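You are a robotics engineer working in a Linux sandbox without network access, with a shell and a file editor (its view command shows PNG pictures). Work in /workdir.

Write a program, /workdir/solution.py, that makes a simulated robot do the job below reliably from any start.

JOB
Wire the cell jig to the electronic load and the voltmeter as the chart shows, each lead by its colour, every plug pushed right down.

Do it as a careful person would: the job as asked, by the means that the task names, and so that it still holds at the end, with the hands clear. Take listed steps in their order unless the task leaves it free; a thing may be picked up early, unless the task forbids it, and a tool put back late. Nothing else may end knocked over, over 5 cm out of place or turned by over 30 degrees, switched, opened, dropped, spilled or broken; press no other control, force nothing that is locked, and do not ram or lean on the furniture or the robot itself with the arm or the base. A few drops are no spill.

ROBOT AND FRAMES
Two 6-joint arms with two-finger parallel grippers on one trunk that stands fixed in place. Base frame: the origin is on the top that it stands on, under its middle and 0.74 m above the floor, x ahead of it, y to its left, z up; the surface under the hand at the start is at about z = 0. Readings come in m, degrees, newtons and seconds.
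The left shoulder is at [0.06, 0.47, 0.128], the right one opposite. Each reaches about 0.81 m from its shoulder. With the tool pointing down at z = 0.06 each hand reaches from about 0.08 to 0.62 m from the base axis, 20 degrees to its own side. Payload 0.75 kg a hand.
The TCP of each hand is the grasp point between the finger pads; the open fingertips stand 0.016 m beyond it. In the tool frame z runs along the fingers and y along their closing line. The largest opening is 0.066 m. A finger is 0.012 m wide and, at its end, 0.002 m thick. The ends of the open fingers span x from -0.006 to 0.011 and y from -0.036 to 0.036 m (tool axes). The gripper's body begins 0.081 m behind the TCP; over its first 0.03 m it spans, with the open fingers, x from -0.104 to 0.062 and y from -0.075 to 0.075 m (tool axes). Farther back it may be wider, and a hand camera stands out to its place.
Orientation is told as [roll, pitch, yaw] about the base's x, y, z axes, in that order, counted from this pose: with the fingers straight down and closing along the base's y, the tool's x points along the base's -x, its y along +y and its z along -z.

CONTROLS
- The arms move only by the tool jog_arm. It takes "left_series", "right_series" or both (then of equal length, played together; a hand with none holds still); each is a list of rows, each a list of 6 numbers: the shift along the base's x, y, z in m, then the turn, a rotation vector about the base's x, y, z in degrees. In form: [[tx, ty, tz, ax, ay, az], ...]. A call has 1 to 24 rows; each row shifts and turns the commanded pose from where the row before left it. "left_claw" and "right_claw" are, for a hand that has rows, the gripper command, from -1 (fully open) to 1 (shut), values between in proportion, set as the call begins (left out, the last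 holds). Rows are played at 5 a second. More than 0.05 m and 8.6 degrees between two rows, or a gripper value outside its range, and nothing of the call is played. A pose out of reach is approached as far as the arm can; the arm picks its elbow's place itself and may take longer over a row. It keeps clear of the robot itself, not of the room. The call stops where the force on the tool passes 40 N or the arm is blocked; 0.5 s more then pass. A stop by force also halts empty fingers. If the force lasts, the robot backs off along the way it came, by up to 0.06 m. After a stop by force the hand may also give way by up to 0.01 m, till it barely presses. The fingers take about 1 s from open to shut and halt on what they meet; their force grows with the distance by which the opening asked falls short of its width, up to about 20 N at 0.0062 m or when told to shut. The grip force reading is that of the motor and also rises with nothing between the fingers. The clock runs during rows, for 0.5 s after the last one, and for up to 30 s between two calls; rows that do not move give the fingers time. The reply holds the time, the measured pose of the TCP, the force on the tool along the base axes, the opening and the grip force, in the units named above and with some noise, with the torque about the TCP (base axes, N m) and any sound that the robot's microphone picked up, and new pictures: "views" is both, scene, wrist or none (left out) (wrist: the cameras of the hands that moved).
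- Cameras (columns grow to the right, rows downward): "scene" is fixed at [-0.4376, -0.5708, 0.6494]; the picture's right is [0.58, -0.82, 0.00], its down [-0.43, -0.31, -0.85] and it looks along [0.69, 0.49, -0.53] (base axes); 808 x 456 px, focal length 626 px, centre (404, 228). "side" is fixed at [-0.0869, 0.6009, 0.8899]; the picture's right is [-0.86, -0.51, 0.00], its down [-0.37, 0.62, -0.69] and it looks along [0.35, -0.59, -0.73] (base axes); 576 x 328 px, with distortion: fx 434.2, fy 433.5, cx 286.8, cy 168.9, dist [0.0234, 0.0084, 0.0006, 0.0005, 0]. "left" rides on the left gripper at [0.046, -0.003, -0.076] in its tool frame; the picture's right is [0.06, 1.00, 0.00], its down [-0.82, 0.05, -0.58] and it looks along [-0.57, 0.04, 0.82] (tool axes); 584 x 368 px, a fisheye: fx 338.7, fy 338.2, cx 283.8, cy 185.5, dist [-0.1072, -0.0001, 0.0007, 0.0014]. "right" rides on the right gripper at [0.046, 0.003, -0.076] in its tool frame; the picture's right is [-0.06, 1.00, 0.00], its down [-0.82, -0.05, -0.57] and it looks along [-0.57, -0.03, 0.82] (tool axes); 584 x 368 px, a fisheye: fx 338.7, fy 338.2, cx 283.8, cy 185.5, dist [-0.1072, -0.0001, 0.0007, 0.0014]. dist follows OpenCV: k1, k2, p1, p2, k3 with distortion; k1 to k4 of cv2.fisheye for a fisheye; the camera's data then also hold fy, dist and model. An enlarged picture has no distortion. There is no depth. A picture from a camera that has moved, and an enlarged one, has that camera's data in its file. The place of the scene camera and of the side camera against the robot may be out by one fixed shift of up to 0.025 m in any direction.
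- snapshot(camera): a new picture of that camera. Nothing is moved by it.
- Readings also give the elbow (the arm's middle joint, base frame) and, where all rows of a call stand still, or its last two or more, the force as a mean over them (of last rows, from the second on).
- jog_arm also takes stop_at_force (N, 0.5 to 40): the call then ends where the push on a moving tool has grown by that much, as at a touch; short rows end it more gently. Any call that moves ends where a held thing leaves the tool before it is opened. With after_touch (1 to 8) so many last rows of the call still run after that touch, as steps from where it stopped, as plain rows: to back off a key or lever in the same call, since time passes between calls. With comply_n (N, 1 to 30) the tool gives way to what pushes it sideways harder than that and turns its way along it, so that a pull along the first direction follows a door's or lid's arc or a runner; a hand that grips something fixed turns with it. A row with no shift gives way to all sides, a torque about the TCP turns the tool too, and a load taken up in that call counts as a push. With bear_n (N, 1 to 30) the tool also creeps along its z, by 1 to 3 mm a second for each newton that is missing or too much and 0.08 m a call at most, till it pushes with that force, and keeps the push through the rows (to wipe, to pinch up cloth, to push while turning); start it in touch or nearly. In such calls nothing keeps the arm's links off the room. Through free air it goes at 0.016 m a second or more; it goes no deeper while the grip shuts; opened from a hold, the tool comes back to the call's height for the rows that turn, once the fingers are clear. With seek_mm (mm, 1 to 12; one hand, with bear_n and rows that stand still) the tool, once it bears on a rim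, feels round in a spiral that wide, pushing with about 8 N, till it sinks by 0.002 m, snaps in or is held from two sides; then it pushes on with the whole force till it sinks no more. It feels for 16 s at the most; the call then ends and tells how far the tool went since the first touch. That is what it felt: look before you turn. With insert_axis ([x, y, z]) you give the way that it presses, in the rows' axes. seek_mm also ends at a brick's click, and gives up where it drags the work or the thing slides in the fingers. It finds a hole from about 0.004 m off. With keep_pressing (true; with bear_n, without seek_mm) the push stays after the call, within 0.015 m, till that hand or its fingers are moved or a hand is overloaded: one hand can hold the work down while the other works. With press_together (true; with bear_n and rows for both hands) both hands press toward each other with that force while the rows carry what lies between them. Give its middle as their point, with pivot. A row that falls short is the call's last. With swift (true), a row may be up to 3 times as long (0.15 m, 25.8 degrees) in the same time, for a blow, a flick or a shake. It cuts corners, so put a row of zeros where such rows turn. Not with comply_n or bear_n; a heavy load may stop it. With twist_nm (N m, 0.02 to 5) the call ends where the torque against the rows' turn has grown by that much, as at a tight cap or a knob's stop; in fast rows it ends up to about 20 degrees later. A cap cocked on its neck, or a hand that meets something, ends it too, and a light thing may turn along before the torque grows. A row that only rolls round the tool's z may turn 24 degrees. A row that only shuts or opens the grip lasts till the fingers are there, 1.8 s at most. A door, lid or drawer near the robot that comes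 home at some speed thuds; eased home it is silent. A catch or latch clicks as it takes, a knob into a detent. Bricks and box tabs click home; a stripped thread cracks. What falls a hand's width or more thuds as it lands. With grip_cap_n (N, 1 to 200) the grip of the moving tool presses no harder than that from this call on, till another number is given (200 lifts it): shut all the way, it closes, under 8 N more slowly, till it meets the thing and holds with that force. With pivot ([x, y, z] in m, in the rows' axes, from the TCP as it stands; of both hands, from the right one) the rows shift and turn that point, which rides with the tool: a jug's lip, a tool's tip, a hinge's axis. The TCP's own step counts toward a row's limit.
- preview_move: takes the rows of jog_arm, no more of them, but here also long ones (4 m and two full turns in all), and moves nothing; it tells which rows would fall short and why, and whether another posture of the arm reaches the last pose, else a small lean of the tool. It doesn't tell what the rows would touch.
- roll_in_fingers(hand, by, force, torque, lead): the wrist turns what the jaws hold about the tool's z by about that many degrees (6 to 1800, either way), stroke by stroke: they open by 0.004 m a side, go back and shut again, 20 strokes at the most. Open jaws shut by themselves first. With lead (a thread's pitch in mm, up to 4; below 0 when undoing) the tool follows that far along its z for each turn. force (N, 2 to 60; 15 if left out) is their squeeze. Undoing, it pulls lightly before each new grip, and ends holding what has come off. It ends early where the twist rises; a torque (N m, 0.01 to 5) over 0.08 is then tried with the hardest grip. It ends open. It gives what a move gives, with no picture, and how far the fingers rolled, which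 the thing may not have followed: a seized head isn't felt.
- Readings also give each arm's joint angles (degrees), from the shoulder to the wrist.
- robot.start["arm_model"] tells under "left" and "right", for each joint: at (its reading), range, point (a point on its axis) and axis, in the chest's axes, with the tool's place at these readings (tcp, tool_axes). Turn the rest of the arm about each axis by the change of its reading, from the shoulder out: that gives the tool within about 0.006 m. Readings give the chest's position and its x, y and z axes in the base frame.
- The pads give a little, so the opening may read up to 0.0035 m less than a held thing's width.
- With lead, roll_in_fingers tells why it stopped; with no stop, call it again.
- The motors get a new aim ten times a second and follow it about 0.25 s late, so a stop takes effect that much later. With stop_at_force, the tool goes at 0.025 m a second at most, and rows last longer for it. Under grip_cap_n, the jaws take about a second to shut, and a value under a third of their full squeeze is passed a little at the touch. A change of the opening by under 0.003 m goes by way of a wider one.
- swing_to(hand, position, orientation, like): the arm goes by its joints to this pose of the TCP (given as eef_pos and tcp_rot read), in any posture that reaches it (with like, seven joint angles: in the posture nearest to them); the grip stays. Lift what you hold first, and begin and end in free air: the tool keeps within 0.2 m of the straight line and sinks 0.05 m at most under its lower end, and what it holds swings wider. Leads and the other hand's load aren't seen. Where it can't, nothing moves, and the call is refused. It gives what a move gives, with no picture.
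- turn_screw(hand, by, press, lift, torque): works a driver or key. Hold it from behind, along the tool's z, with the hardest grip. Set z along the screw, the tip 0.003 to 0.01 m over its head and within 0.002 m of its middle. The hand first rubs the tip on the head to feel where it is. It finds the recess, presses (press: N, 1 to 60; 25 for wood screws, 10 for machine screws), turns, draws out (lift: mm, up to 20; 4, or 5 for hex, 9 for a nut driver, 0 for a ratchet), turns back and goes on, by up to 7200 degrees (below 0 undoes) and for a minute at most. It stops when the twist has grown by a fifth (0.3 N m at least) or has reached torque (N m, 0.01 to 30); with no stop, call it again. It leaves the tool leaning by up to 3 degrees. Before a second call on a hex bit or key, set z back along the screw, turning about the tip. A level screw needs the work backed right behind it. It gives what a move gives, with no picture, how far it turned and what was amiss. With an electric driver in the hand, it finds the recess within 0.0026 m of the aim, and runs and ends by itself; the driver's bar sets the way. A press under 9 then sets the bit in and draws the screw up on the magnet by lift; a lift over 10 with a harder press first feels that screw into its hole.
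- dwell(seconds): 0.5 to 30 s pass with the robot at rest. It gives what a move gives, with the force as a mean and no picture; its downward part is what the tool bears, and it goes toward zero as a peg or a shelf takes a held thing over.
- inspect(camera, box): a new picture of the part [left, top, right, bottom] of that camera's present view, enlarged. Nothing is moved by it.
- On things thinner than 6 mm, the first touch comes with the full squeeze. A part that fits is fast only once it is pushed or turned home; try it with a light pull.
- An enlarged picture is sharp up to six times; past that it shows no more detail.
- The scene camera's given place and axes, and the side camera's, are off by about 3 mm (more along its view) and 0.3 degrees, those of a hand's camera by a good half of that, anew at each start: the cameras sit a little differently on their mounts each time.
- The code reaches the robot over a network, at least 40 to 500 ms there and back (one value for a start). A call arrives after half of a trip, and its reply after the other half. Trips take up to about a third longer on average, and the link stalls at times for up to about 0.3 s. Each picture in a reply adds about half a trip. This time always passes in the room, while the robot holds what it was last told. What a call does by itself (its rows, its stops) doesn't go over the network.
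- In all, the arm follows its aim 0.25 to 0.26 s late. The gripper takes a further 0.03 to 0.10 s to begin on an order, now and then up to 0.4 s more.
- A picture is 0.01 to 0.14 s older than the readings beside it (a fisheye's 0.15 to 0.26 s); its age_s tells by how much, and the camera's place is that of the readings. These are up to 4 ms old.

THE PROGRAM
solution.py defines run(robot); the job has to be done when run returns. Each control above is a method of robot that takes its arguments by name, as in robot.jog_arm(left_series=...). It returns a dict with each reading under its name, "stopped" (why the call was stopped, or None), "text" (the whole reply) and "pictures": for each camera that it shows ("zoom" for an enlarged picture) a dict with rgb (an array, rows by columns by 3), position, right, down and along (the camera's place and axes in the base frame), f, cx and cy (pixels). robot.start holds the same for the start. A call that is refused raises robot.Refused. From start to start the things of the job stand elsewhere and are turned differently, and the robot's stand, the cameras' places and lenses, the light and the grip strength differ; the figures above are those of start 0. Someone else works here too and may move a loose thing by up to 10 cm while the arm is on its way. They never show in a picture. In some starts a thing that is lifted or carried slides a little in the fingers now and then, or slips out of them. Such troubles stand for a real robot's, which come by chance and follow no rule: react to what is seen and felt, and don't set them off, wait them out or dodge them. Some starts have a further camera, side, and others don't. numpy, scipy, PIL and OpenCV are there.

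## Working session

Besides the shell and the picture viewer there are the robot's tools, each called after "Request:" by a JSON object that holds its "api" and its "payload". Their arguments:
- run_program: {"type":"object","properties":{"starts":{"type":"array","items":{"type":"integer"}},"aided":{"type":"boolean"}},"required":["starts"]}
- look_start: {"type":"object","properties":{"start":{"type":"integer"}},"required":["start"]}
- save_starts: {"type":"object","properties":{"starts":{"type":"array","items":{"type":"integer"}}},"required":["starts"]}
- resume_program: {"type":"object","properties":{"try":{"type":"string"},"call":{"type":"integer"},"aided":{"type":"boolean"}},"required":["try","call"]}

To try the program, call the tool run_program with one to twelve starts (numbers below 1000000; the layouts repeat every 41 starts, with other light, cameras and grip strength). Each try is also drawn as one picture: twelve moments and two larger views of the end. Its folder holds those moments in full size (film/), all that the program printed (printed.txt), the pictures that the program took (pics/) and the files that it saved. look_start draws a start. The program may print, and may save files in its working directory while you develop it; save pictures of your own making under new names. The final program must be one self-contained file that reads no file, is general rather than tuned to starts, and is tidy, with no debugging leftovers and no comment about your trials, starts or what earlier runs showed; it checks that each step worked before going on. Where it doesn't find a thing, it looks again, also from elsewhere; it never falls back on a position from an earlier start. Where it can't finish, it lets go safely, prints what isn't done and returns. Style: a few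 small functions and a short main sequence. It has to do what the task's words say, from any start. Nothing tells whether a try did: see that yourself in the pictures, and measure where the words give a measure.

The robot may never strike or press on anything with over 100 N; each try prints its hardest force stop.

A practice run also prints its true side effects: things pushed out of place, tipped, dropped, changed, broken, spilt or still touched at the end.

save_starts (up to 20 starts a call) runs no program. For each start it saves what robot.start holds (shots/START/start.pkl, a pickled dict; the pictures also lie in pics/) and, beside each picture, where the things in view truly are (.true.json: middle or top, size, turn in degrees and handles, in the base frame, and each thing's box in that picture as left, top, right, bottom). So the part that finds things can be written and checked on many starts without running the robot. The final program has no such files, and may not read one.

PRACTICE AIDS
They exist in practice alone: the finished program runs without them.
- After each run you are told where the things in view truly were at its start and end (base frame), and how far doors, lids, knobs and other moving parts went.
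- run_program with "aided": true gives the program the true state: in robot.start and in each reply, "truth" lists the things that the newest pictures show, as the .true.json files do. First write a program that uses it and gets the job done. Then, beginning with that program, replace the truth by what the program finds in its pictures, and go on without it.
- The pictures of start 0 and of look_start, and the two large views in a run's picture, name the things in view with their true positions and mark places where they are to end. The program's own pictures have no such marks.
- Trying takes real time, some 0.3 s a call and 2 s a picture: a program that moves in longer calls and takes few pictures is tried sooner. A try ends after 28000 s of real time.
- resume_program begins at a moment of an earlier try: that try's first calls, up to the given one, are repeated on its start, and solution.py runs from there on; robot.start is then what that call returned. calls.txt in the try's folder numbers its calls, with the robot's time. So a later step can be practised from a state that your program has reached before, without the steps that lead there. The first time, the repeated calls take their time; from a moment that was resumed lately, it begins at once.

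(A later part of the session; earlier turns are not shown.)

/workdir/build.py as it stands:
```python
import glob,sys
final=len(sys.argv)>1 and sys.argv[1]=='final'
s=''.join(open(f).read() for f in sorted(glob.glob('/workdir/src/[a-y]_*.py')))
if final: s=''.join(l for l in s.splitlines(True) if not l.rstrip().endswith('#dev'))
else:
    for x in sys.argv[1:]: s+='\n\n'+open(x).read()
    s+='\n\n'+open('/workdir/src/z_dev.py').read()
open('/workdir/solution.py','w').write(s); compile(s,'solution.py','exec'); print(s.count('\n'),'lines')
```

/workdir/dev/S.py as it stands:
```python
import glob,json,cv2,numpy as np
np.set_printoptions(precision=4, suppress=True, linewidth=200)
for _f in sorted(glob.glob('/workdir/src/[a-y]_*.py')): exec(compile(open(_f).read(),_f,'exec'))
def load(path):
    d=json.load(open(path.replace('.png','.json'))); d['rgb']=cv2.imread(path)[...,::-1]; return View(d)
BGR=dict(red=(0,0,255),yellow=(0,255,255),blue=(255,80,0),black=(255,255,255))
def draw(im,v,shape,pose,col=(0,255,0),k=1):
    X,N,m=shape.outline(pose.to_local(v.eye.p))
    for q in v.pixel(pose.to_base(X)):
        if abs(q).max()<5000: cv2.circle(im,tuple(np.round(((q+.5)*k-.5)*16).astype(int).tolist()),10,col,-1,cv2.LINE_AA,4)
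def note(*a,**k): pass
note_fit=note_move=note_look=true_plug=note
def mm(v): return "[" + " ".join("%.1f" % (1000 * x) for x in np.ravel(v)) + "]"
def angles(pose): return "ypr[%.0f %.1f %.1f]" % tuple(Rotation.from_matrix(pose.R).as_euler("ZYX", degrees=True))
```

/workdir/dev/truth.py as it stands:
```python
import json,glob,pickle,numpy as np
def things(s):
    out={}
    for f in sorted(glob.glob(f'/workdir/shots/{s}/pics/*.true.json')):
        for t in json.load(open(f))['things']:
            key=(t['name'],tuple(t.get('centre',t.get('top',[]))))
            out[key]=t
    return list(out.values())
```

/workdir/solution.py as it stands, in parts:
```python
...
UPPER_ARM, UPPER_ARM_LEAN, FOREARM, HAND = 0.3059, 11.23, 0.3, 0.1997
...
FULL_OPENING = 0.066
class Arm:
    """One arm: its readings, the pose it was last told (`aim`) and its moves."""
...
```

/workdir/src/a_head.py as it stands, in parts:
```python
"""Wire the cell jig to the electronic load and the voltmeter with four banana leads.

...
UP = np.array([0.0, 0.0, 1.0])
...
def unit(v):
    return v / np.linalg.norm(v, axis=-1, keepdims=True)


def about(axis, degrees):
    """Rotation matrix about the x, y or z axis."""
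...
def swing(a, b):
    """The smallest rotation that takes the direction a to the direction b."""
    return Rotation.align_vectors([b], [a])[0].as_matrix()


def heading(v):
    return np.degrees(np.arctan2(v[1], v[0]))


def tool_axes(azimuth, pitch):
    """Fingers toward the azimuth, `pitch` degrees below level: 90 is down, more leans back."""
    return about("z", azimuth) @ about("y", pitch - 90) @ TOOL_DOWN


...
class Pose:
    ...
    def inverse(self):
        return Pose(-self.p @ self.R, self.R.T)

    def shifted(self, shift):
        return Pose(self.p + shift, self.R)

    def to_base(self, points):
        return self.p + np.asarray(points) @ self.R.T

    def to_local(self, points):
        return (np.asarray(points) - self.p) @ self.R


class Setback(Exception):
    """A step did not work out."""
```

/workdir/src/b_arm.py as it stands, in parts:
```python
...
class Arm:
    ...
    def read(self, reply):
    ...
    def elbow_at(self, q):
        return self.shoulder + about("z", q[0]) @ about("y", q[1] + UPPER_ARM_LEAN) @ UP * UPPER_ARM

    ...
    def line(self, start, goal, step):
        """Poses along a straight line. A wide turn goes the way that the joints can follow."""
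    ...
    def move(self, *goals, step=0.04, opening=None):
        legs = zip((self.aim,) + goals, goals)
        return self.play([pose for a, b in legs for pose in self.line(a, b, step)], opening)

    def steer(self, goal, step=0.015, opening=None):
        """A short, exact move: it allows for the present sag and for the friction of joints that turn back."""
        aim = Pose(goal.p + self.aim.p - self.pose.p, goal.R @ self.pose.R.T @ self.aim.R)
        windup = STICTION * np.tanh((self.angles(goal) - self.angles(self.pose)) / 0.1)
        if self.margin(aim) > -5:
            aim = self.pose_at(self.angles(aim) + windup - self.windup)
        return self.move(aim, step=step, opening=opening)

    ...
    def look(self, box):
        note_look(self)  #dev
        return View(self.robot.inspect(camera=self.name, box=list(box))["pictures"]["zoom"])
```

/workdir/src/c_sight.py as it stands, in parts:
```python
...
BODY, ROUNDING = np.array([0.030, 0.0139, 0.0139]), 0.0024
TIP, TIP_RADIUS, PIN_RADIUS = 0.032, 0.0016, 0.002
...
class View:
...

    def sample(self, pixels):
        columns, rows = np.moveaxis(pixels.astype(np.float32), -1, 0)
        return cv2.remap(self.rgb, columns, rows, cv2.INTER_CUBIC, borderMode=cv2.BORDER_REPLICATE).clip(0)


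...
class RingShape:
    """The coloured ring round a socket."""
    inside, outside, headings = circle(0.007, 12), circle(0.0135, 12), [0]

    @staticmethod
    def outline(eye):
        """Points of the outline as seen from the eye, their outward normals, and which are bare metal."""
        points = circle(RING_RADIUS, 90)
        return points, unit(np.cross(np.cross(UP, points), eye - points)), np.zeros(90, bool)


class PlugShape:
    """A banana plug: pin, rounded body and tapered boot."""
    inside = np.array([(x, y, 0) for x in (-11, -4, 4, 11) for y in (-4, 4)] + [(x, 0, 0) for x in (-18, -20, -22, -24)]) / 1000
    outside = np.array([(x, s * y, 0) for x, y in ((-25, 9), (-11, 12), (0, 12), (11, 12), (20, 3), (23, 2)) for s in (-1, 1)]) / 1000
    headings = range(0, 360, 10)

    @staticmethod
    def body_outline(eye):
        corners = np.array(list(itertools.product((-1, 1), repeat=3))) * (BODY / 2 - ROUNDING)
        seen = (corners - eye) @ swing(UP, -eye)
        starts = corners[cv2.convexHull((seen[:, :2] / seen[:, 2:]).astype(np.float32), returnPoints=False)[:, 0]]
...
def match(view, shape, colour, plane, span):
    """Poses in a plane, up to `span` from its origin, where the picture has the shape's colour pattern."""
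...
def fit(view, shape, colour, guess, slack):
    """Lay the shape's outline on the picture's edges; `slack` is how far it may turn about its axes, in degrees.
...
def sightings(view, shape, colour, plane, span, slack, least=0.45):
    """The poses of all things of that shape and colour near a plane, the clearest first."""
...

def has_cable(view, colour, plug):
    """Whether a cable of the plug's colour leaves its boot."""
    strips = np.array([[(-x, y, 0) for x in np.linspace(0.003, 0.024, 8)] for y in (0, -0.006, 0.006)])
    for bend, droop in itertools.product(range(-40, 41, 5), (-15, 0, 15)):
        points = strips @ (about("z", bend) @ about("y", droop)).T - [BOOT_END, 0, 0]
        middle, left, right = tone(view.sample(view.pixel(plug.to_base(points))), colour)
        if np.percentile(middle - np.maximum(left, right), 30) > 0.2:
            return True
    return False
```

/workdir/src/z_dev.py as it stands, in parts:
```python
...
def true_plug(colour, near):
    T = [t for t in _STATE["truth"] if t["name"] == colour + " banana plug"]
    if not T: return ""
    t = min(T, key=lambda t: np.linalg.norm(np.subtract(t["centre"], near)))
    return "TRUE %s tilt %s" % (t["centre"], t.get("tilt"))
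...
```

```bash
cd /workdir && python - <<'EOF'
p='/workdir/src/c_sight.py'; s=open(p).read()
s=s.replace('''    def sample(self, pixels):''','''    def onto(self, point, height):
        """Where the line of sight through the point meets that height."""
        ray = point - self.eye.p
        return self.eye.p + ray * (height - self.eye.p[2]) / ray[2]

    def sample(self, pixels):''')
s=s.replace('''def has_cable(''','''def track(view, shape, colour, last, span, slack, least=0.4):
    """The present pose of a thing that was at `last` a moment ago."""
    guesses = [last] + [guess for guess, _ in (match(view, shape, colour, last, span) if span else [])]
    pose, agreement = max((fit(view, shape, colour, guess, slack) for guess in guesses), key=lambda item: item[1])
    note_fit(view, shape, pose, 0, agreement)  #dev
    note("    track", shape.__name__[:4], colour, "%.2f" % agreement, mm(pose.p), angles(pose), "moved", mm(pose.p - last.p), level=2)  #dev
    pose.q = agreement  #dev
    if agreement < least:
        raise Setback(f"lost sight of the {colour} {shape.name}")
    return pose


def has_cable(''')
s=s.replace('''    inside, outside, headings = circle''','''    name = "ring"
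    inside, outside, headings = circle''')
s=s.replace('''    inside = np.array([(x, y, 0)''','''    name = "plug"
    inside = np.array([(x, y, 0)''')
open(p,'w').write(s)
EOF
cat > src/d_bench.py <<'EOF'
# ---------------------------------------------------------------- the bench

# The chart joins the two sockets that are ringed in the same colour. The inner sockets come first.
COLOURS = ("black", "blue", "red", "yellow")
# Name, height, width, distance between the sockets, and their colours from left to right.
BOXES = (("load", 0.046, 0.15, 0.05, ("red", "black")),
         ("jig", 0.034, 0.19, 0.044, ("red", "yellow", "blue", "black")),
         ("voltmeter", 0.04, 0.12, 0.05, ("blue", "yellow")))
BOX_DEPTH, FRONT_TO_SOCKETS = 0.128, 0.024
LYING = BODY[2] / 2
WIDE, NEAR, HELD = (100, 0, 468, 368), (150, 0, 420, 270), (160, 0, 400, 240)  # parts of a hand camera's view


def level(place, azimuth=0):
    return Pose(np.array(place, float), about("z", azimuth))


@dataclass(eq=False)
class Box:
    """Its pose is that of the middle of its row of sockets."""
    name: str
    height: float
    width: float
    spacing: float
    colours: tuple
    pose: Pose = None


@dataclass(eq=False)
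class Socket:
    box: Box
    colour: str
    plugged: bool = False

    @property
    def offset(self):
        index = self.box.colours.index(self.colour)
        return np.array([0, ((len(self.box.colours) - 1) / 2 - index) * self.box.spacing, 0])

    @property
    def place(self):
        return self.box.pose.to_base(self.offset)

    def __str__(self):
        return f"the {self.colour} socket of the {self.box.name}"


class Bench:
    """The arms, and what is known of the things they work on."""

    def __init__(self, robot):
        self.arms = [Arm(robot, "left"), Arm(robot, "right")]
        self.boxes = [Box(*entry) for entry in BOXES]
        self.sockets = [Socket(box, colour) for box in self.boxes for colour in box.colours]
        self.loose = {colour: [] for colour in COLOURS}

    def free(self, colour):
        return [socket for socket in self.sockets if socket.colour == colour and not socket.plugged]

    def obstacles(self):
        """Rounded blocks as (pose, half sizes, rounding): robot, boxes, chart and seated plugs."""
        blocks = [(level([0, 0, 0]), [0, 0, 0.09], 0.05),
                  (Pose(0.125 * UP, about("y", -18)), [0, 0, 0.5], 0.03)]
        blocks += [(level(arm.shoulder * [1, 1, 0]), [0, 0, 0.13], 0.07) for arm in self.arms]
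        blocks += [(box.pose @ level([BOX_DEPTH / 2 - FRONT_TO_SOCKETS, 0, -box.height]),
                    [BOX_DEPTH / 2, box.width / 2, box.height], 0) for box in self.boxes]
        blocks += [(self.boxes[1].pose @ level([0.24, 0, 0]), [0.1, 1, 0.24], 0)]
        return blocks + [(level(socket.place), [0, 0, 0.05], 0.009) for socket in self.sockets if socket.plugged]


def lookout(y, x=0.17):
    return Pose(np.array([x, y, 0.34]), tool_axes(0, 106))


def park(arm):
    """Rise clear of the leads and go to the arm's own side."""
    if arm.aim.p[2] < 0.15:
        arm.move(arm.aim.shifted((0.16 - arm.aim.p[2]) * UP))
    home = lookout(arm.side * 0.32)
    if np.linalg.norm(arm.aim.p - home.p) > 0.001:
        arm.move(home)


def bring(bench, arm, goal, opening=None):
    """Send one arm somewhere, with the other one out of its way."""
    for other in bench.arms:
        if other is not arm:
            park(other)
    if not arm.move(goal, opening=opening):
        raise Setback(f"the {arm.name} arm was stopped on its way")


def overviews(bench, likely=()):
    """Pictures of the bench from above: first over the likely places, then from all over."""
    places = [(0.17, y) for y in likely] + [(x, y) for x in (0.17, 0.1, 0.26) for y in (0.16, -0.16, -0.04, 0.04, 0.3, -0.3)]
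    for x, y in places:
        arm = bench.arms[int(y < 0)]
        bring(bench, arm, lookout(arm.side * np.clip(abs(y), 0.05, 0.32), x), FULL_OPENING)
        yield arm.look(WIDE)


def locate_boxes(bench, view, boxes):
    """Place those of the boxes whose free rings show in their pattern; gives the boxes placed."""
    plane = level([0.35, view.eye.p[1], 0.04])
    rings = {colour: [ring.p for ring in sightings(view, RingShape, colour, plane, 0.22, (3, 3, 1), least=0.8)
                      if abs(ring.p[2] - plane.p[2]) < 0.05] for colour in COLOURS}
    placed = []
    for box in boxes:
        seen = [(socket, view.onto(place, box.height)) for socket in bench.sockets
                if socket.box is box and not socket.plugged for place in rings[socket.colour]]
        pairs = [((left.offset - right.offset)[1], heading(a - b) - 90, left, a)
                 for (left, a), (right, b) in itertools.combinations(seen, 2) if left is not right
                 and abs(np.linalg.norm(a - b) / (left.offset - right.offset)[1] - 1) < 0.15 and abs(heading(a - b) - 90) < 35]
        if pairs:
            _, turn, socket, place = max(pairs, key=lambda pair: pair[0])
            box.pose = level(place, turn) @ level(-socket.offset)
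            placed.append(box)
            note("box", box.name, mm(box.pose.p), "%.0f" % turn, len(pairs))  #dev
    return placed


def find_boxes(bench, boxes):
    """Find the boxes from above, then measure each from nearby."""
    missing = list(boxes)
    for view in overviews(bench):
        placed = locate_boxes(bench, view, missing)
        missing = [box for box in missing if box not in placed]
        if not missing:
            break
    else:
        raise Setback(f"the {missing[0].name} is nowhere to be seen")
    for box in reversed(boxes):
        arm = bench.arms[int(box.pose.p[1] < 0)]
        bring(bench, arm, Pose(box.pose.p + [0.02, 0, 0.17], tool_axes(0, 100)))
        locate_boxes(bench, arm.look(WIDE), [box])


def loose_plugs(bench, view, colour):
    """The plugs of one colour that show in an overview and are not in a socket."""
    plugs = []
    for plug in sightings(view, PlugShape, colour, level([0.22, view.eye.p[1], LYING]), 0.3, (3, 5, 30)):
        seated = any(np.linalg.norm(view.onto(plug.p, socket.place[2] + 0.015) - socket.place) < 0.035
                     for socket in bench.sockets if socket.plugged)
        if not seated and has_cable(view, colour, plug):
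            plugs.append(level(view.onto(plug.p, LYING), heading(plug.R[:, 0])))
    return plugs


def find_plugs(bench, colour):
    """Look for the loose plugs of one lead, and note the others that come into view."""
    wanted, seen = len(bench.free(colour)), {each: [] for each in COLOURS}
    for view in overviews(bench, [plug.p[1] for plug in bench.loose[colour]]):
        for each in filter(bench.free, COLOURS):
            seen[each] += [plug for plug in loose_plugs(bench, view, each)
                           if all(np.linalg.norm(plug.p - other.p) > 0.07 for other in seen[each])]
        if len(seen[colour]) >= wanted:
            break
    for each, plugs in seen.items():
        unseen = [old for old in bench.loose[each] if all(np.linalg.norm(old.p - new.p) > 0.12 for new in plugs)]
        bench.loose[each] = (plugs + (unseen if each != colour else []))[:len(bench.free(each))]
    note("plugs", colour, *[mm(p.p) + " %.0f" % heading(p.R[:, 0]) for p in seen[colour]])  #dev
    return sorted(bench.loose[colour], key=lambda plug: -plug.p[1])


EOF
cat > src/e_plan.py <<'EOF'
# ---------------------------------------------------------------- planning

FINGERTIP = 0.016
# Balls (x, y, z, radius in the tool frame) that cover the nearly shut fingers, and the rest of the hand.
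FINGER_BALLS = [(0, side * y, z, radius) for side in (-1, 1) for y, z, radius in
                ((0.016, 0.01, 0.005), (0.021, -0.015, 0.009), (0.026, -0.04, 0.013), (0.03, -0.065, 0.017))]
HAND_BALLS = ([(0, y, -0.096, 0.02) for y in np.linspace(-0.057, 0.057, 5)]
              + [(0.046, 0, -0.088, 0.018), (-0.05, 0, -0.11, 0.025), (-0.082, 0, -0.112, 0.03),
                 (0, 0, -0.14, 0.04), (0, 0, -0.2, 0.04)])
BALLS = np.array(FINGER_BALLS + HAND_BALLS)
LEANS = {126: 0, 121: 0.3, 116: 0.9}  # pitches of the hand from which a plug can be stood up, and their cost
STEEP = {100: 6, 85: 6.3}  # pitches that only serve to lay the plug somewhere better


def grip_pose(pitch, yaw=0, roll=0):
    """The pose of the TCP in the frame of the plug that it grips."""
    axes = about("z", yaw) @ about("x", roll) @ tool_axes(180, pitch)
    return Pose(-0.002 * UP - FINGERTIP * axes[:, 2], axes)


def upright(ring, azimuth, height, back=0.0):
    """A plug that stands with its tip so high over a ring, for a hand that points toward the azimuth."""
    axes = swing(UP, ring.R[:, 2]) @ about("z", azimuth + 180) @ about("y", 90)
    return Pose(ring.p + axes @ [-TIP - height, 0, back], axes)


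def strain(obstacles, arm, pose):
    """The cost of a pose: it grows near joint limits and near obstacles."""
    margin = arm.margin(pose)
    if margin < 0:
        return np.inf
    centres = pose.to_base(BALLS[:, :3])
    centres = np.r_[centres, np.linspace(centres[-1], arm.elbow_at(arm.angles(pose)), 6)[1:]]
    radii = np.r_[BALLS[:, 3], [0.035] * 5]
    gaps = [(centres[:, 2] - radii)[len(FINGER_BALLS):].min()]
    for block, half, rounding in obstacles:
        beyond = np.abs(block.to_local(centres)) - half
        gaps.append((np.linalg.norm(beyond.clip(0), axis=1) + beyond.max(axis=1).clip(None, 0) - radii).min() - rounding)
    return max(0, 1 - margin / 12) ** 2 * 2 + np.sum(((0.018 - np.array(gaps)).clip(0) / 0.01) ** 2)


def best_grip(obstacles, arm, plug):
    """The cheapest grip on a lying plug, as (cost, pitch, yaw, roll)."""
    options = [(cost + (yaw / 20) ** 2 + (roll / 14) ** 2, pitch, yaw + flip, roll)
               for pitch, cost in (LEANS | STEEP).items() for flip in ((0, 180) if pitch in STEEP else (0,))
               for yaw in range(-24, 25, 8) for roll in range(-14, 15, 7)]
    best = (np.inf, 0, 0, 0)
    for cost, *style in sorted(options):
        if cost < best[0]:
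            pose = plug @ grip_pose(*style)
            if arm.margin(pose.shifted(0.04 * UP)) > 0:
                best = min(best, (cost + strain(obstacles, arm, pose), *style))
    return best


def best_approach(obstacles, arm, socket, grip):
    """The cheapest way for the hand to point at a socket, as (cost, azimuth). A straight wrist is avoided."""
    def cost(azimuth):
        poses = [upright(level(socket.place), azimuth, *stage) @ grip for stage in ((-0.017, 0), (0.045, 0.06))]
        bend = min(arm.angles(pose)[4] for pose in poses)
        room = min(np.linalg.norm((pose.p - HAND * pose.R[:, 2] - arm.shoulder)[:2]) for pose in poses)
        return (sum(strain(obstacles, arm, pose) for pose in poses) + (azimuth / 70) ** 2
                + (max(0, 35 - bend) / 15) ** 2 + (max(0, 0.19 - room) / 0.04) ** 2)
    return min((cost(azimuth), azimuth) for azimuth in range(-110, 111, 5))


def best_arm(bench, plug, socket):
    """The arm that takes the plug to the socket most easily, as (cost, arm)."""
    obstacles, options = bench.obstacles(), []
    for arm in bench.arms:
        cost, pitch, *_ = best_grip(obstacles, arm, plug)
        options.append((cost + (min(best_approach(obstacles, arm, socket, grip_pose(pitch))[0], 7) if pitch in LEANS else 1), arm))
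    return min(options, key=lambda option: option[0])


def towed(plug, socket):
    """Where a plug will lie once the other end of its lead has been carried to the socket."""
    away = (plug.p - socket.place) * [1, 1, 0]
    slack = TOWING_LENGTH - np.linalg.norm(away)
    return plug if slack > 0 else level(plug.p + slack * unit(away), heading(away))


TOWING_LENGTH = 0.35


def next_job(bench, colour):
    """Which end of the lead to do now, as (arm, plug, socket)."""
    plugs, sockets = find_plugs(bench, colour), bench.free(colour)
    if not plugs:
        raise Setback(f"no loose {colour} plug is to be seen")
    if len(plugs) < len(sockets):
        sockets = [sockets[int(plugs[0].R[1, 0] < 0)]]
    ends, options = list(zip(plugs, sockets)), []
    for (plug, socket), (other_plug, other_socket) in zip(ends, reversed(ends)):
        cost, arm = best_arm(bench, plug, socket)
        first = cost  #dev
        if other_socket is not socket:
            cost += 0.7 * min(best_arm(bench, towed(other_plug, socket), other_socket)[0], 10)
            cost += ((np.linalg.norm(other_plug.p - socket.place) - 0.3) / 0.1) ** 2
        options.append((cost, arm, plug, socket))
        note("  option", socket, arm.name, "%.1f %.1f" % (first, cost))  #dev
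    return min(options, key=lambda option: option[0])[1:]


def best_spot(bench, arm, colour, grip):
    """A pose on the bench where the held plug can be laid down, and taken up well again."""
    obstacles, here = bench.obstacles(), arm.pose.p
    ends = [socket.place for socket in bench.sockets if socket.colour == colour and socket.plugged]
    anchor = (ends + [plug.p for plug in bench.loose[colour]] + [here * [1, -1, 1]])[0]
    others = [plug.p for plugs in bench.loose.values() for plug in plugs]
    best = (np.inf, None)
    for x, y, turn in itertools.product(np.arange(0.1, 0.34, 0.03), np.arange(-0.33, 0.34, 0.03), range(-40, 41, 20)):
        spot = level([x, y, LYING], heading([x, y] - anchor[:2]) + turn)
        cost = ((turn / 40) ** 2 + 4 * np.linalg.norm(spot.p - here) + ((np.linalg.norm(spot.p - anchor) - 0.3) / 0.05) ** 4
                + sum(3 for other in others if np.linalg.norm(spot.p - other) < 0.06))
        if cost < best[0]:
            cost += strain(obstacles, arm, spot @ grip) + min(strain(obstacles, each, spot @ grip_pose(126)) for each in bench.arms)
            best = min(best, (cost, spot), key=lambda option: option[0])
    return best[1]


EOF
cat > src/f_work.py <<'EOF'
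# ---------------------------------------------------------------- handling

GRIP_OPENING = 0.03
PIN_LENGTH = TIP - BODY[0] / 2


def holding(arm):
    return 0.0105 < arm.width < 0.0145


def above(arm, pose, height):
    """The pose raised by that height; where the arm cannot lean back so far up there, it leans less."""
    options = [Pose(pose.p + height * UP, pose.R @ about("y", -less)) for less in range(0, 41, 4)]
    return next((option for option in options if arm.margin(option) > 3), max(options, key=arm.margin))


def sight_lying(arm, box, colour, plug, span):
    """Measure a plug on the bench. Its roll is left out: the fingers will square it."""
    pin = (plug := track(arm.look(box), PlugShape, colour, plug, span, (3, 5, 30))).R[:, 0]
    note("   lying q%.2f" % plug.q, mm(plug.p), angles(plug), "fingertip at", mm(plug.to_local(arm.pose.to_base([0, 0, FINGERTIP]))), "F", arm.force, true_plug(colour, plug.p))  #dev
    return Pose(plug.p, about("z", heading(pin)) @ about("y", -np.degrees(np.arcsin(pin[2]))))


def sight_held(arm, view, colour, grip):
    """Measure the plug in the fingers; gives the pose of the TCP in the plug's frame."""
    if not holding(arm):
        raise Setback(f"the {colour} plug is not in the fingers")
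    plug = track(view, PlugShape, colour, arm.pose @ grip.inverse(), 0, (1, 5, 2), least=0.2)
    grip = plug.inverse() @ arm.pose
    grip.q = plug.q  #dev
    return grip


def pick_up(bench, arm, colour, plug):
    """Close in on a lying plug, measuring it at each stage, and lift it. Gives the grip and its pitch."""
    cost, *style = best_grip(bench.obstacles(), arm, plug)
    note(" pick", arm.name, colour, "cost %.1f" % cost, style)  #dev
    bring(bench, arm, above(arm, plug @ grip_pose(*style), 0.1), FULL_OPENING)
    plug = sight_lying(arm, WIDE, colour, plug, 0.06)
    cost, *style = best_grip(bench.obstacles(), arm, Pose(plug.p * [1, 1, 0] + LYING * UP, plug.R))
    note("  replan cost %.1f" % cost, style)  #dev
    if cost > 30:
        raise Setback(f"no room to grip the {colour} plug")
    grip = grip_pose(*style)
    for height, opening in ((0.045, 0.04), (0.016, GRIP_OPENING)):
        arm.steer(above(arm, plug @ grip, height), opening=opening)
        plug = sight_lying(arm, NEAR, colour, plug, 0.02)
    for _ in range(3):
        arm.steer(plug @ grip, step=0.008)
        plug = sight_lying(arm, NEAR, colour, plug, 0.015)
        miss = plug.to_local(arm.pose.to_base(FINGERTIP * UP)) - grip.to_base(FINGERTIP * UP)
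        if np.all(np.abs(miss) < [0.003, 0.005, 0.002]):
            break
    if np.any(np.abs(miss) > [0.006, 0.008, 0.005]):
        raise Setback(f"the fingers did not get round the {colour} plug")
    arm.grip(0)
    note("  closed w %.1f miss" % (arm.width * 1000), mm(miss))  #dev
    if not holding(arm):
        raise Setback(f"no clean grip on the {colour} plug")
    bench.loose[colour] = [other for other in bench.loose[colour] if np.linalg.norm(other.p - plug.p) > 0.08]
    arm.move(arm.aim.shifted(0.025 * UP), above(arm, arm.aim, 0.09), step=0.02)
    grip = sight_held(arm, arm.look(HELD), colour, grip_pose(style[0]).shifted(miss * [1, 0, 1]))
    note("  held", show_grip(grip))  #dev
    return grip, style[0]


def show_grip(grip): return "q%.2f tip" % grip.q + mm(grip.to_base(FINGERTIP * UP)) + " " + angles(Pose(0, grip.R @ tool_axes(180, 126).T))  #dev
def lay_down(bench, arm, colour, grip):
    """Lay the held plug on a free part of the bench."""
    spot = best_spot(bench, arm, colour, grip)
    note(" lay down at", mm(spot.p), angles(spot))  #dev
    arm.move(above(arm, arm.aim, max(0.0, 0.12 - arm.aim.p[2])), above(arm, spot @ grip, 0.08), above(arm, spot @ grip, 0.025))
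    arm.steer((spot @ grip).shifted(0.003 * UP), step=0.008)
    arm.grip(GRIP_OPENING)
    bench.loose[colour].append(spot)


class Insertion:
    """Steers a held plug into a socket by the hand camera."""

    def __init__(self, bench, arm, socket, grip, azimuth):
        self.bench, self.arm, self.socket, self.grip, self.azimuth = bench, arm, socket, grip, azimuth
        self.ring, self.depth_error = level(socket.place), 0.0

    def goal(self, height, back=0.0):
        return upright(self.ring, self.azimuth, height, back) @ self.grip

    def measure(self, span=0.0, slack=0.3):
        """How far the pin's tip is from the socket's axis, and how high over the panel."""
        view = self.arm.look(HELD)
        self.ring = track(view, RingShape, self.socket.colour, self.ring, span, (slack, slack, 1), least=0.3)
        plug = self.arm.pose @ (seen := sight_held(self.arm, view, self.socket.colour, self.grip)).inverse()
        self.ray = unit(plug.to_base([TIP, 0, 0]) - view.eye.p)
        plug = plug.shifted(self.depth_error * self.ray)
        self.grip = plug.inverse() @ self.arm.pose
        tip = self.ring.to_local(plug.to_base([TIP, 0, 0]))
        A = upright(self.ring, self.azimuth, 0).R @ about("y", -90) @ about("z", 180)  #dev
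        note("   ins q%.2f" % self.ring.q, "ring", mm(self.ring.p), "tip", mm((plug.to_base([TIP, 0, 0]) - self.ring.p) @ A), "tilt", np.degrees(plug.R[:, 0] @ A)[:2], "held", show_grip(seen), "F", self.arm.force, true_plug(self.socket.colour, plug.p))  #dev
        return np.hypot(*tip[:2]), tip[2]

    def approach(self):
        bring(self.bench, self.arm, self.goal(0.045, 0.06))
        self.measure(span=0.06, slack=4)
        self.arm.steer(self.goal(0.014, 0.012))
        self.measure(span=0.015, slack=3)

    def enter(self):
        """Set the pin into the hole. A touch on the panel beside it tells how far off the tip really is."""
        for _ in range(6):
            for _ in range(5):
                self.arm.steer(self.goal(0.003), step=0.006)
                off, height = self.measure(span=0.01, slack=1)
                if off < 0.0015 or height < -0.003:
                    break
            self.arm.steer(self.goal(-0.006), step=0.004)
            off, height = self.measure()
            if height < -0.003:
                return
            self.depth_error = np.clip(self.depth_error - height / (self.ray @ self.ring.R[:, 2]), -0.004, 0.004)
            note("  on the panel; depth error", mm(self.depth_error))  #dev
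        raise Setback(f"the pin did not find {self.socket}")

    def push(self):
        """Push until the plug clicks home, then take the push off."""
        down, trail = -self.ring.R[:, 2], self.arm.aim.p - self.arm.pose.p
        clicked = False
        while not clicked and (self.arm.aim.p - self.arm.pose.p - trail) @ down < 0.024:
            if not self.arm.move(self.arm.aim.shifted(0.004 * down), step=0.0025):
                break
            clicked = "click" in self.arm.heard
            self.measure()  #dev
        self.arm.move(self.arm.aim.shifted(-((self.arm.aim.p - self.arm.pose.p - trail) @ down + 0.003) * down), step=0.008)
        self.measure()
        if not clicked:
            raise Setback(f"the plug did not go home in {self.socket}")

    def leave(self):
        self.arm.grip(0.028)
        self.arm.look(HELD)  #dev
        self.arm.steer(self.goal(0.005, 0.025))
        self.arm.move(self.goal(0.06, 0.07), step=0.025)


def plug_in(bench, colour):
    """Take one end of a lead to its socket, or at least to where it can be gripped for that."""
    arm, plug, socket = next_job(bench, colour)
    grip = grip_pose(126)
    try:
        grip, pitch = pick_up(bench, arm, colour, plug)
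        cost, azimuth = best_approach(bench.obstacles(), arm, socket, grip)
        note(" insert", socket, "cost %.1f az %d" % (cost, azimuth))  #dev
        if pitch in STEEP or cost > 12:
            raise Setback(f"the {colour} plug has to be laid down and gripped anew")
        insertion = Insertion(bench, arm, socket, grip, azimuth)
        insertion.approach()
        insertion.enter()
        insertion.push()
        socket.plugged = True
        note("DONE", socket)  #dev
        insertion.leave()
    except Setback as setback:
        note("SETBACK", setback)  #dev
        if holding(arm):
            lay_down(bench, arm, colour, grip)
        arm.grip(max(GRIP_OPENING, min(arm.width, FULL_OPENING)))
    arm.move(above(arm, arm.aim, max(0.0, 0.17 - arm.aim.p[2])))


def run(robot):
    bench = Bench(robot)
    for arm in sorted(bench.arms, key=lambda arm: -abs(arm.pose.p[1])):
        park(arm)
    find_boxes(bench, bench.boxes)
    for colour in COLOURS:
        for _ in range(4):
            if bench.free(colour):
                try:
                    plug_in(bench, colour)
                except Setback as setback:
                    note("SETBACK", setback)  #dev
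                    break
    for arm in bench.arms:
        park(arm)
    for socket in bench.sockets:
        if not socket.plugged:
            print(f"Not done: {socket} has no plug.")
EOF
cd dev && cat > t5.py <<'EOF'
# offline plan check over all layouts, from the truth
from S import *
import pickle,time,sys
from truth import things
def setup(s):
    class R: start=pickle.load(open(f'../shots/{s}/start.pkl','rb'))
    b=Bench(R); T=things(s); N={t['name']:t for t in T}
    names=('electronic load','cell test jig','bench voltmeter'); dy=(0.21,0,-0.21)
    ref=[np.array(N[n]['centre'])-[0,d,0] for n,d in zip(names,dy) if n in N][0]
    for box,n,d in zip(b.boxes,names,dy):
        c,yaw=(np.array(N[n]['centre']),N[n]['yaw']+90) if n in N else (ref+[0,d,0],0)
        box.pose=level([c[0],c[1],box.height],yaw)@level([-0.04,0,0])
    for c in COLOURS:
        if c+' test lead' not in N: continue
        E=np.array(N[c+' test lead']['corners'])
        for t in T:
            if t['name']==c+' banana plug':
                p=np.array(t['centre']); e=E[np.linalg.norm(E-p,axis=1).argmin()]; b.loose[c].append(level(np.r_[p[:2],LYING],heading(p-e))@level([-0.0035,0,0]))
    return b
if __name__=='__main__':
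  import S
  S.find_plugs=lambda b,c: sorted(b.loose[c],key=lambda p:-p.p[1])
  for s in range(40):
    b=setup(s); out=[]; t0=time.time()
    for c in COLOURS:
        while b.free(c) and b.loose[c]:
            arm,plug,sock=next_job(b,c); O=b.obstacles(); g=best_grip(O,arm,plug); a=best_approach(O,arm,sock,grip_pose(max(g[1],116)))
            path=arm.line(above(arm,plug@grip_pose(*g[1:]),0.09),upright(level(sock.place),a[1],.045,.06)@grip_pose(max(g[1],116)),0.04)
            m=min(arm.margin(p) for p in path)
            if g[0]>2.5 or a[0]>2.5 or m<0 or (arm.side*plug.R[1,0]<0): out.append(f"{c[:3]}>{sock.box.name[0]} {arm.name[0]}{'x' if arm.side*plug.R[1,0]<0 else ''} g{g[0]:.1f}{g[1:]} a{a[0]:.1f}/{a[1]}"+(f' m{m:.0f}' if m<0 else ''))
            sock.plugged=True; b.loose[c]=[towed(p,sock) for p in b.loose[c] if p is not plug]
    print(s,'%.0fs'%(time.time()-t0),' | '.join(out).replace(', ',','))
EOF
python t5.py
```

```text
0 2s blu>j rx g0.0(126,0,0) a0.3/-15 | red>j lx g0.0(126,0,0) a0.2/0
1 2s Traceback (most recent call last):
  File "/workdir/dev/t5.py", line 24, in <module>
    b=setup(s); out=[]; t0=time.time()
  File "/workdir/dev/t5.py", line 9, in setup
    ref=[np.array(N[n]['centre'])-[0,d,0] for n,d in zip(names,dy) if n in N][0]
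        ~~~~~~~~~~~~~~~~~~~~~~~~~~~~~~~~~~~~~~~~~~~~~~~~~~~~~~~~~~~~~~~~~~~~~^^^
IndexError: list index out of range
```

```bash
cd /workdir/dev && sed -i "s/for n,d in zip(names,dy) if n in N\]\[0\]/for n,d in zip(names,dy) if n in N]\n    if not ref: return None\n    ref=ref[0]/; s/b=setup(s); out=\[\]; t0=time.time()/b=setup(s); out=[]; t0=time.time()\n    if b is None: continue/" t5.py && python t5.py
```

```text
0 2s blu>j rx g0.0(126,0,0) a0.3/-15 | red>j lx g0.0(126,0,0) a0.2/0
1 2s 
3 2s red>j lx g0.0(126,0,0) a0.2/0
4 2s red>j lx g0.0(126,0,0) a0.2/0 | yel>j rx g0.0(126,0,0) a0.5/0
5 2s bla>j lx g0.0(126,0,0) a0.2/0 | red>j lx g0.0(126,0,0) a0.2/0
6 2s red>j lx g0.0(126,0,0) a0.2/0
7 2s 
8 2s 
9 2s bla>l l g6.5(126,-24,-7) a0.2/0 | red>j lx g0.0(126,0,0) a0.2/0
10 2s 
11 2s blu>j rx g0.0(126,0,0) a0.3/-15 | yel>j rx g0.0(126,0,0) a0.5/0
12 2s blu>j rx g0.3(126,0,-7) a0.3/-15 | yel>j rx g0.0(126,0,0) a0.5/0
13 2s red>j lx g0.0(126,0,0) a0.2/0
14 2s red>j lx g0.0(126,0,0) a0.2/0
15 2s red>j lx g0.2(126,-8,0) a0.2/0
16 2s red>j lx g0.0(126,0,0) a0.2/0
17 2s 
18 2s 
19 2s 
20 2s red>j lx g0.0(126,0,0) a0.2/0
21 2s 
22 2s 
23 2s bla>l rx g0.7(126,-8,-7) a0.2/0 | blu>j rx g0.0(126,0,0) a0.3/-15 | yel>j rx g0.0(126,0,0) a0.5/0
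24 2s red>j lx g0.0(126,0,0) a0.2/0
25 2s red>j lx g0.0(126,0,0) a0.2/0
26 2s 
27 2s blu>j rx g0.0(126,0,0) a0.3/-15
28 2s 
29 2s 
30 2s red>j lx g0.0(126,0,0) a0.2/0
31 2s bla>l l g2.7(126,-16,-14) a0.2/0
32 2s red>j lx g0.0(126,0,0) a0.2/0
33 2s 
34 2s red>j lx g0.0(126,0,0) a0.2/0
35 2s bla>j lx g0.3(126,8,0) a0.2/0 | red>j lx g0.0(126,0,0) a0.2/0
36 2s blu>v lx g0.2(126,0,0) a0.2/0
37 2s red>j lx g0.0(126,0,0) a0.2/0
38 2s blu>j rx g0.0(126,0,0) a0.3/-15 | yel>j rx g0.0(126,0,0) a0.5/0
39 2s bla>j r g3.1(126,16,14) a0.2/0 | red>j lx g0.0(126,0,0) a0.2/0
```

```bash
cd /workdir && python build.py
```

```text
902 lines
```

Request:
{"api": "run_program", "payload": {"starts": [1,6,7], "aided": true}}

```text
start 1: the program crashed; ended at 13 s after 10 calls; force stops 0; side effects: none; picture: runs/010_start1/film.png
truly, at the start (base frame, m): red test lead middle [0.257, -0.024, 0.003]; red banana plug middle [0.254, 0.2, 0.007], turned -97.0 degrees; red banana plug middle [0.26, -0.247, 0.007], turned -98.0 degrees; black test lead middle [0.306, -0.119, 0.003]; black banana plug middle [0.322, 0.099, 0.011], turned -133.0 degrees; black banana plug middle [0.314, -0.34, 0.007], turned 161.0 degrees; yellow test lead middle [0.181, -0.034, 0.003]; yellow banana plug middle [0.203, 0.188, 0.007], turned -103.0 degrees; yellow banana plug middle [0.159, -0.257, 0.007], turned -104.0 degrees; blue test lead middle [0.318, -0.042, 0.004]; blue banana plug middle [0.317, 0.181, 0.007], turned -89.0 degrees; blue banana plug middle [0.327, -0.264, 0.007], turned 115.0 degrees; electronic load middle [0.44, 0.2, 0.023], turned -95.0 degrees; cell test jig middle [0.442, -0.025, 0.029], turned -90.0 degrees; bench voltmeter middle [0.428, -0.233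, 0.02], turned -88.0 degrees; wiring chart middle [0.631, -0.007, 0.133], turned -90.0 degrees
truly, at the end (base frame, m): red test lead middle [0.257, -0.024, 0.003]; red banana plug middle [0.254, 0.2, 0.007], turned -97.0 degrees; red banana plug middle [0.26, -0.247, 0.007], turned -98.0 degrees; black test lead middle [0.306, -0.119, 0.003]; black banana plug middle [0.322, 0.099, 0.011], turned -133.0 degrees; black banana plug middle [0.314, -0.34, 0.007], turned 161.0 degrees; yellow test lead middle [0.181, -0.034, 0.003]; yellow banana plug middle [0.203, 0.188, 0.007], turned -103.0 degrees; yellow banana plug middle [0.159, -0.257, 0.007], turned -104.0 degrees; blue test lead middle [0.318, -0.042, 0.004]; blue banana plug middle [0.317, 0.181, 0.007], turned -89.0 degrees; blue banana plug middle [0.327, -0.264, 0.007], turned 115.0 degrees; cell test jig middle [0.442, -0.025, 0.029], turned -90.0 degrees; bench voltmeter middle [0.428, -0.233, 0.02], turned -88.0 degrees; wiring chart middle [0.631, -0.007, 0.133], turned -90.0 degrees; electronic load middle [0.44, 0.2, 0.023], turned -95.0 degrees
Traceback (most recent call last):
  File "solution.py", line 901, in run
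    try: _run(_Spy(robot))
         ~~~~^^^^^^^^^^^^^
  File "solution.py", line 849, in run
    find_boxes(bench, bench.boxes)
    ~~~~~~~~~~^^^^^^^^^^^^^^^^^^^^
  File "solution.py", line 525, in find_boxes
    bring(bench, arm, Pose(box.pose.p + [0.02, 0, 0.17], tool_axes(0, 100)))
    ~~~~~^^^^^^^^^^^^^^^^^^^^^^^^^^^^^^^^^^^^^^^^^^^^^^^^^^^^^^^^^^^^^^^^^^^
  File "solution.py", line 481, in bring
    raise Setback(f"the {arm.name} arm was stopped on its way")
<run_path>.Setback: the right arm was stopped on its way

start 6: the program crashed; ended at 18 s after 11 calls; force stops 0; side effects: none; picture: runs/010_start6/film.png
truly, at the start (base frame, m): red test lead middle [0.261, 0.17, 0.003]; red banana plug middle [0.284, 0.392, 0.007], turned -103.0 degrees; red banana plug middle [0.238, -0.053, 0.007], turned -103.0 degrees; black test lead middle [0.3, 0.069, 0.003]; black banana plug middle [0.259, 0.287, 0.007], turned 140.0 degrees; black banana plug middle [0.34, -0.15, 0.007], turned 143.0 degrees; yellow test lead middle [0.183, -0.051, 0.003]; yellow banana plug middle [0.224, 0.169, 0.007], turned -108.0 degrees; yellow banana plug middle [0.142, -0.271, 0.007], turned -109.0 degrees; blue test lead middle [0.301, -0.026, 0.004]; blue banana plug middle [0.337, 0.187, 0.007], turned 103.0 degrees; blue banana plug middle [0.325, -0.245, 0.007], turned -46.0 degrees; bench voltmeter middle [0.435, -0.197, 0.02], turned -89.0 degrees; cell test jig middle [0.442, 0.025, 0.029], turned -90.0 degrees; electronic load middle [0.445, 0.22, 0.023], turned -91.0 degrees; wiring chart middle [0.627, -0.011, 0.133], turned -90.0 degrees
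truly, at the end (base frame, m): red test lead middle [0.261, 0.17, 0.003]; red banana plug middle [0.284, 0.392, 0.007], turned -103.0 degrees; red banana plug middle [0.238, -0.053, 0.007], turned -103.0 degrees; black test lead middle [0.3, 0.069, 0.003]; black banana plug middle [0.259, 0.287, 0.007], turned 140.0 degrees; black banana plug middle [0.34, -0.15, 0.007], turned 143.0 degrees; yellow test lead middle [0.183, -0.051, 0.003]; yellow banana plug middle [0.224, 0.169, 0.007], turned -108.0 degrees; yellow banana plug middle [0.142, -0.271, 0.007], turned -109.0 degrees; blue test lead middle [0.301, -0.026, 0.004]; blue banana plug middle [0.337, 0.187, 0.007], turned 103.0 degrees; blue banana plug middle [0.325, -0.245, 0.007], turned -46.0 degrees; cell test jig middle [0.442, 0.025, 0.029], turned -90.0 degrees; electronic load middle [0.445, 0.22, 0.023], turned -91.0 degrees; wiring chart middle [0.627, -0.011, 0.133], turned -90.0 degrees; bench voltmeter middle [0.435, -0.197, 0.02], turned -89.0 degrees
Traceback (most recent call last):
  File "solution.py", line 901, in run
    try: _run(_Spy(robot))
         ~~~~^^^^^^^^^^^^^
  File "solution.py", line 849, in run
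    find_boxes(bench, bench.boxes)
    ~~~~~~~~~~^^^^^^^^^^^^^^^^^^^^
  File "solution.py", line 525, in find_boxes
    bring(bench, arm, Pose(box.pose.p + [0.02, 0, 0.17], tool_axes(0, 100)))
    ~~~~~^^^^^^^^^^^^^^^^^^^^^^^^^^^^^^^^^^^^^^^^^^^^^^^^^^^^^^^^^^^^^^^^^^^
  File "solution.py", line 481, in bring
    raise Setback(f"the {arm.name} arm was stopped on its way")
<run_path>.Setback: the left arm was stopped on its way

start 7: the program ran to its end; ended at 975 s after 542 calls; force stops 3, the hardest at 50 N; side effects: none; picture: runs/010_start7/film.png
truly, at the start (base frame, m): red test lead middle [0.148, -0.065, 0.003]; red banana plug middle [0.149, 0.158, 0.007], turned -98.0 degrees; red banana plug middle [0.147, -0.289, 0.007], turned -99.0 degrees; black test lead middle [0.23, -0.081, 0.003]; black banana plug middle [0.227, 0.142, 0.007], turned -89.0 degrees; black banana plug middle [0.228, -0.305, 0.007], turned -87.0 degrees; yellow test lead middle [0.125, 0.011, 0.003]; yellow banana plug middle [0.137, 0.234, 0.007], turned -101.0 degrees; yellow banana plug middle [0.112, -0.212, 0.007], turned -102.0 degrees; blue test lead middle [0.213, -0.157, 0.003]; blue banana plug middle [0.21, 0.066, 0.007], turned -92.0 degrees; blue banana plug middle [0.219, -0.381, 0.007], turned -96.0 degrees; cell test jig middle [0.342, -0.075, 0.029], turned -90.0 degrees; electronic load middle [0.327, 0.125, 0.023], turned -86.0 degrees; wiring chart middle [0.519, -0.089, 0.133], turned -90.0 degrees; bench voltmeter middle [0.338, -0.283, 0.02], turned -94.0 degrees
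truly, at the end (base frame, m): red test lead middle [0.221, -0.002, 0.017]; red banana plug middle [0.096, 0.032, 0.007], turned -107.0 degrees; red banana plug middle [0.207, -0.151, 0.007], turned -159.0 degrees; black test lead middle [0.265, 0.0, 0.033]; black banana plug middle [0.181, 0.184, 0.007], turned -143.0 degrees; black banana plug middle [0.248, -0.16, 0.049], turned 51.0 degrees; yellow test lead middle [0.184, 0.02, 0.016]; yellow banana plug middle [0.097, 0.15, 0.01], turned -169.0 degrees; yellow banana plug middle [0.122, -0.137, 0.007], turned 103.0 degrees; blue test lead middle [0.23, -0.183, 0.016]; blue banana plug middle [0.27, -0.009, 0.043], turned 28.0 degrees; blue banana plug middle [0.171, -0.365, 0.007], turned -77.0 degrees; green terminal plug middle [0.225, 0.383, 0.019], turned -90.0 degrees; cell sensing card middle [0.283, 0.383, 0.026], turned -90.0 degrees; silver knob middle [0.16, 0.423, 0.014], turned 90.0 degrees; yellow blade fuse middle [0.225, 0.463, 0.018], turned -90.0 degrees
Not done: the red socket of the load has no plug.
Not done: the black socket of the load has no plug.
Not done: the red socket of the jig has no plug.
Not done: the yellow socket of the jig has no plug.
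Not done: the blue socket of the jig has no plug.
Not done: the black socket of the jig has no plug.
Not done: the blue socket of the voltmeter has no plug.
Not done: the yellow socket of the voltmeter has no plug.
```

```bash
cd /workdir; tail -n 4 runs/010_start1/log.txt | cut -c1-400; tail -n 3 runs/010_start6/log.txt | cut -c1-400; head -50 runs/010_start7/log.txt | cut -c1-260; grep -E "SETBACK|END" runs/010_start7/log.txt
```

```text
left_width: 0.066
left_grip_force: 0.1
left_joint angles: [
  10   12.8 END wall 27 cpu 1
left_grip_force: 0.1
left_joint angles:
  11   17.6 END wall 31 cpu 1
   4    6.4 box load [273.9 110.2 46.0] -0 1
   7   11.2 box jig [314.4 -87.3 34.0] -4 6
   7   11.2 box voltmeter [294.3 -292.3 40.0] -9 1
   9   14.2 box voltmeter [301.7 -281.7 40.0] -9 1
  11   17.1 box jig [304.7 -72.4 34.0] -5 6
  14   23.0 box load [280.9 122.2 46.0] -0 1
  20   35.3     mv r 3 [168.2 -66.3 337.8] trail [-1.8 -16.3 -2.2] F [ -6.2 -14.1 -12.1] w 66.0 q [ 68  24  35  18 126  78] !! None None t: 35.3
left_eef_pos: [0.1703, 0.3185, 0.3478]
left_tcp_rot: [-0.6, 15.8, 0.1]
left_force: [3.4, -4.8, 4.1]
left_moment: [-0.2, -0.07, 0.07]
left_width: 0.066
left_grip_force: 0.0
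left_joint angles: [
  23   42.3     mv l 7 [171.1 70.4 343.2] trail [1.1 20.4 3.2] F [ -5.8  13.3 -11. ] w 66.0 q [-67  23  36 -18 125 -78] !! None None t: 42.3
left_eef_pos: [0.1711, 0.0704, 0.3432]
left_tcp_rot: [-0.7, 15.7, 0.2]
left_force: [-5.8, 13.3, -11.0]
left_moment: [-0.2, -0.15, 0.06]
left_width: 0.066
left_grip_force: 0.2
left_joint angles
  29   51.0 plugs black [218.3 131.3 7.0] 85 [239.1 -314.0 7.0] -101
  29   51.0   option the black socket of the load left 0.8 2.7
  29   51.0   option the black socket of the jig right 1.6 2.1
  29   51.0  pick right black cost 1.4 [126, 16, 7]
  31   57.0    lying q0.77 [238.8 -295.5 4.8] ypr[-99 1.1 0.7] fingertip at [35.1 5.0 103.7] F [0.3 0.9 4. ] TRUE [0.228, -0.305, 0.007] tilt 90
  31   57.0   replan cost 0.8 [126, 8, 7]
  33   59.8 SETBACK lost sight of the black plug
  41   73.9 plugs black [219.0 131.3 7.0] 86 [240.1 -314.1 7.0] -101
  41   73.9   option the black socket of the load left 0.9 2.8
  41   73.9   option the black socket of the jig right 1.7 2.4
  41   73.9  pick right black cost 1.5 [126, 16, 7]
  43   80.0    lying q0.73 [238.6 -294.8 3.9] ypr[-99 0.6 -0.2] fingertip at [37.6 6.0 103.7] F [1.  2.3 3.5] TRUE [0.228, -0.305, 0.007] tilt 90
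  43   80.0   replan cost 0.8 [126, 8, 7]
  45   82.7 SETBACK lost sight of the black plug
  53   96.9 plugs black [219.1 133.1 7.0] 86 [240.3 -314.0 7.0] -101
  53   96.9   option the black socket of the load left 0.9 2.8
  53   96.9   option the black socket of the jig right 1.8 2.4
  53   96.9  pick right black cost 1.6 [126, 16, 7]
  55  102.9    lying q0.57 [238.4 -297.9 3.3] ypr[-98 1.6 -0.2] fingertip at [32.1 4.7 106.0] F [0.7 1.3 4. ] TRUE [0.228, -0.305, 0.007] tilt 90
  55  102.9   replan cost 0.7 [126, 8, 7]
  57  105.8    lying q0.77 [232.0 -295.9 6.0] ypr[-99 1.0 2.1] fingertip at [0.5 7.8 38.4] F [-3.2 -6.7  2.6] TRUE [0.228, -0.305, 0.007] tilt 90
  59  108.0    lying q0.80 [230.3 -297.4 6.7] ypr[-98 -0.3 4.0] fingertip at [-2.6 4.3 15.0] F [-0.3  1.9  3.2] TRUE [0.228, -0.305, 0.007] tilt 90
  61  110.2    lying q0.62 [229.5 -297.8 6.2] ypr[-99 -0.4 5.4] fingertip at [-1.4 -1.0 -1.7] F [-0.1 -0.1  3. ] TRUE [0.228, -0.305, 0.007] tilt 90
  62  112.4   closed w 12.9 miss [-1.4 -0.8 0.2]
  64  114.7   held q0.46 tip[-0.7 -0.5 -3.2] ypr[1 2.0 0.4]
  64  114.7  insert the black socket of the jig cost 0.2 az 0
  66  119.6    ins q0.98 ring [295.7 -128.3 35.4] tip [-55.6 -29.1 43.3] tilt [-0.7 -5.7] held q0.44 tip[-0.8 0.7 -2.8] ypr[0 2.0 2.0] F [-0.6  9.2 -2.5] TRUE [0.246, -0.168, 0.104] tilt 6
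  68  122.2    ins q0.97 ring [293.2 -129.8 32.9] tip [-15.2 1.8 13.9] tilt [-5.5  0.5] held q0.35 tip[-1.0 1.0 -3.1] ypr[1 7.8 1.2] F [-1.3 -7.8  2.1] TRUE [0.289, -0.14, 0.076] tilt 3
  33   59.8 SETBACK lost sight of the black plug
  45   82.7 SETBACK lost sight of the black plug
  99  157.5 SETBACK the plug did not go home in the black socket of the jig
 149  254.3 SETBACK the right arm was stopped on its way
 172  290.3 SETBACK lost sight of the blue ring
 247  392.2 SETBACK the pin did not find the blue socket of the voltmeter
 306  507.1 SETBACK lost sight of the blue ring
 353  600.9 SETBACK the right arm was stopped on its way
 372  632.0 SETBACK lost sight of the red ring
 397  682.3 SETBACK lost sight of the red ring
 423  730.9 SETBACK lost sight of the red ring
 446  780.1 SETBACK lost sight of the red plug
 468  821.5 SETBACK lost sight of the yellow ring
 492  871.0 SETBACK lost sight of the yellow ring
 517  924.5 SETBACK lost sight of the yellow plug
 539  968.3 SETBACK lost sight of the yellow plug
 542  974.5 END wall 1879 cpu 134
```

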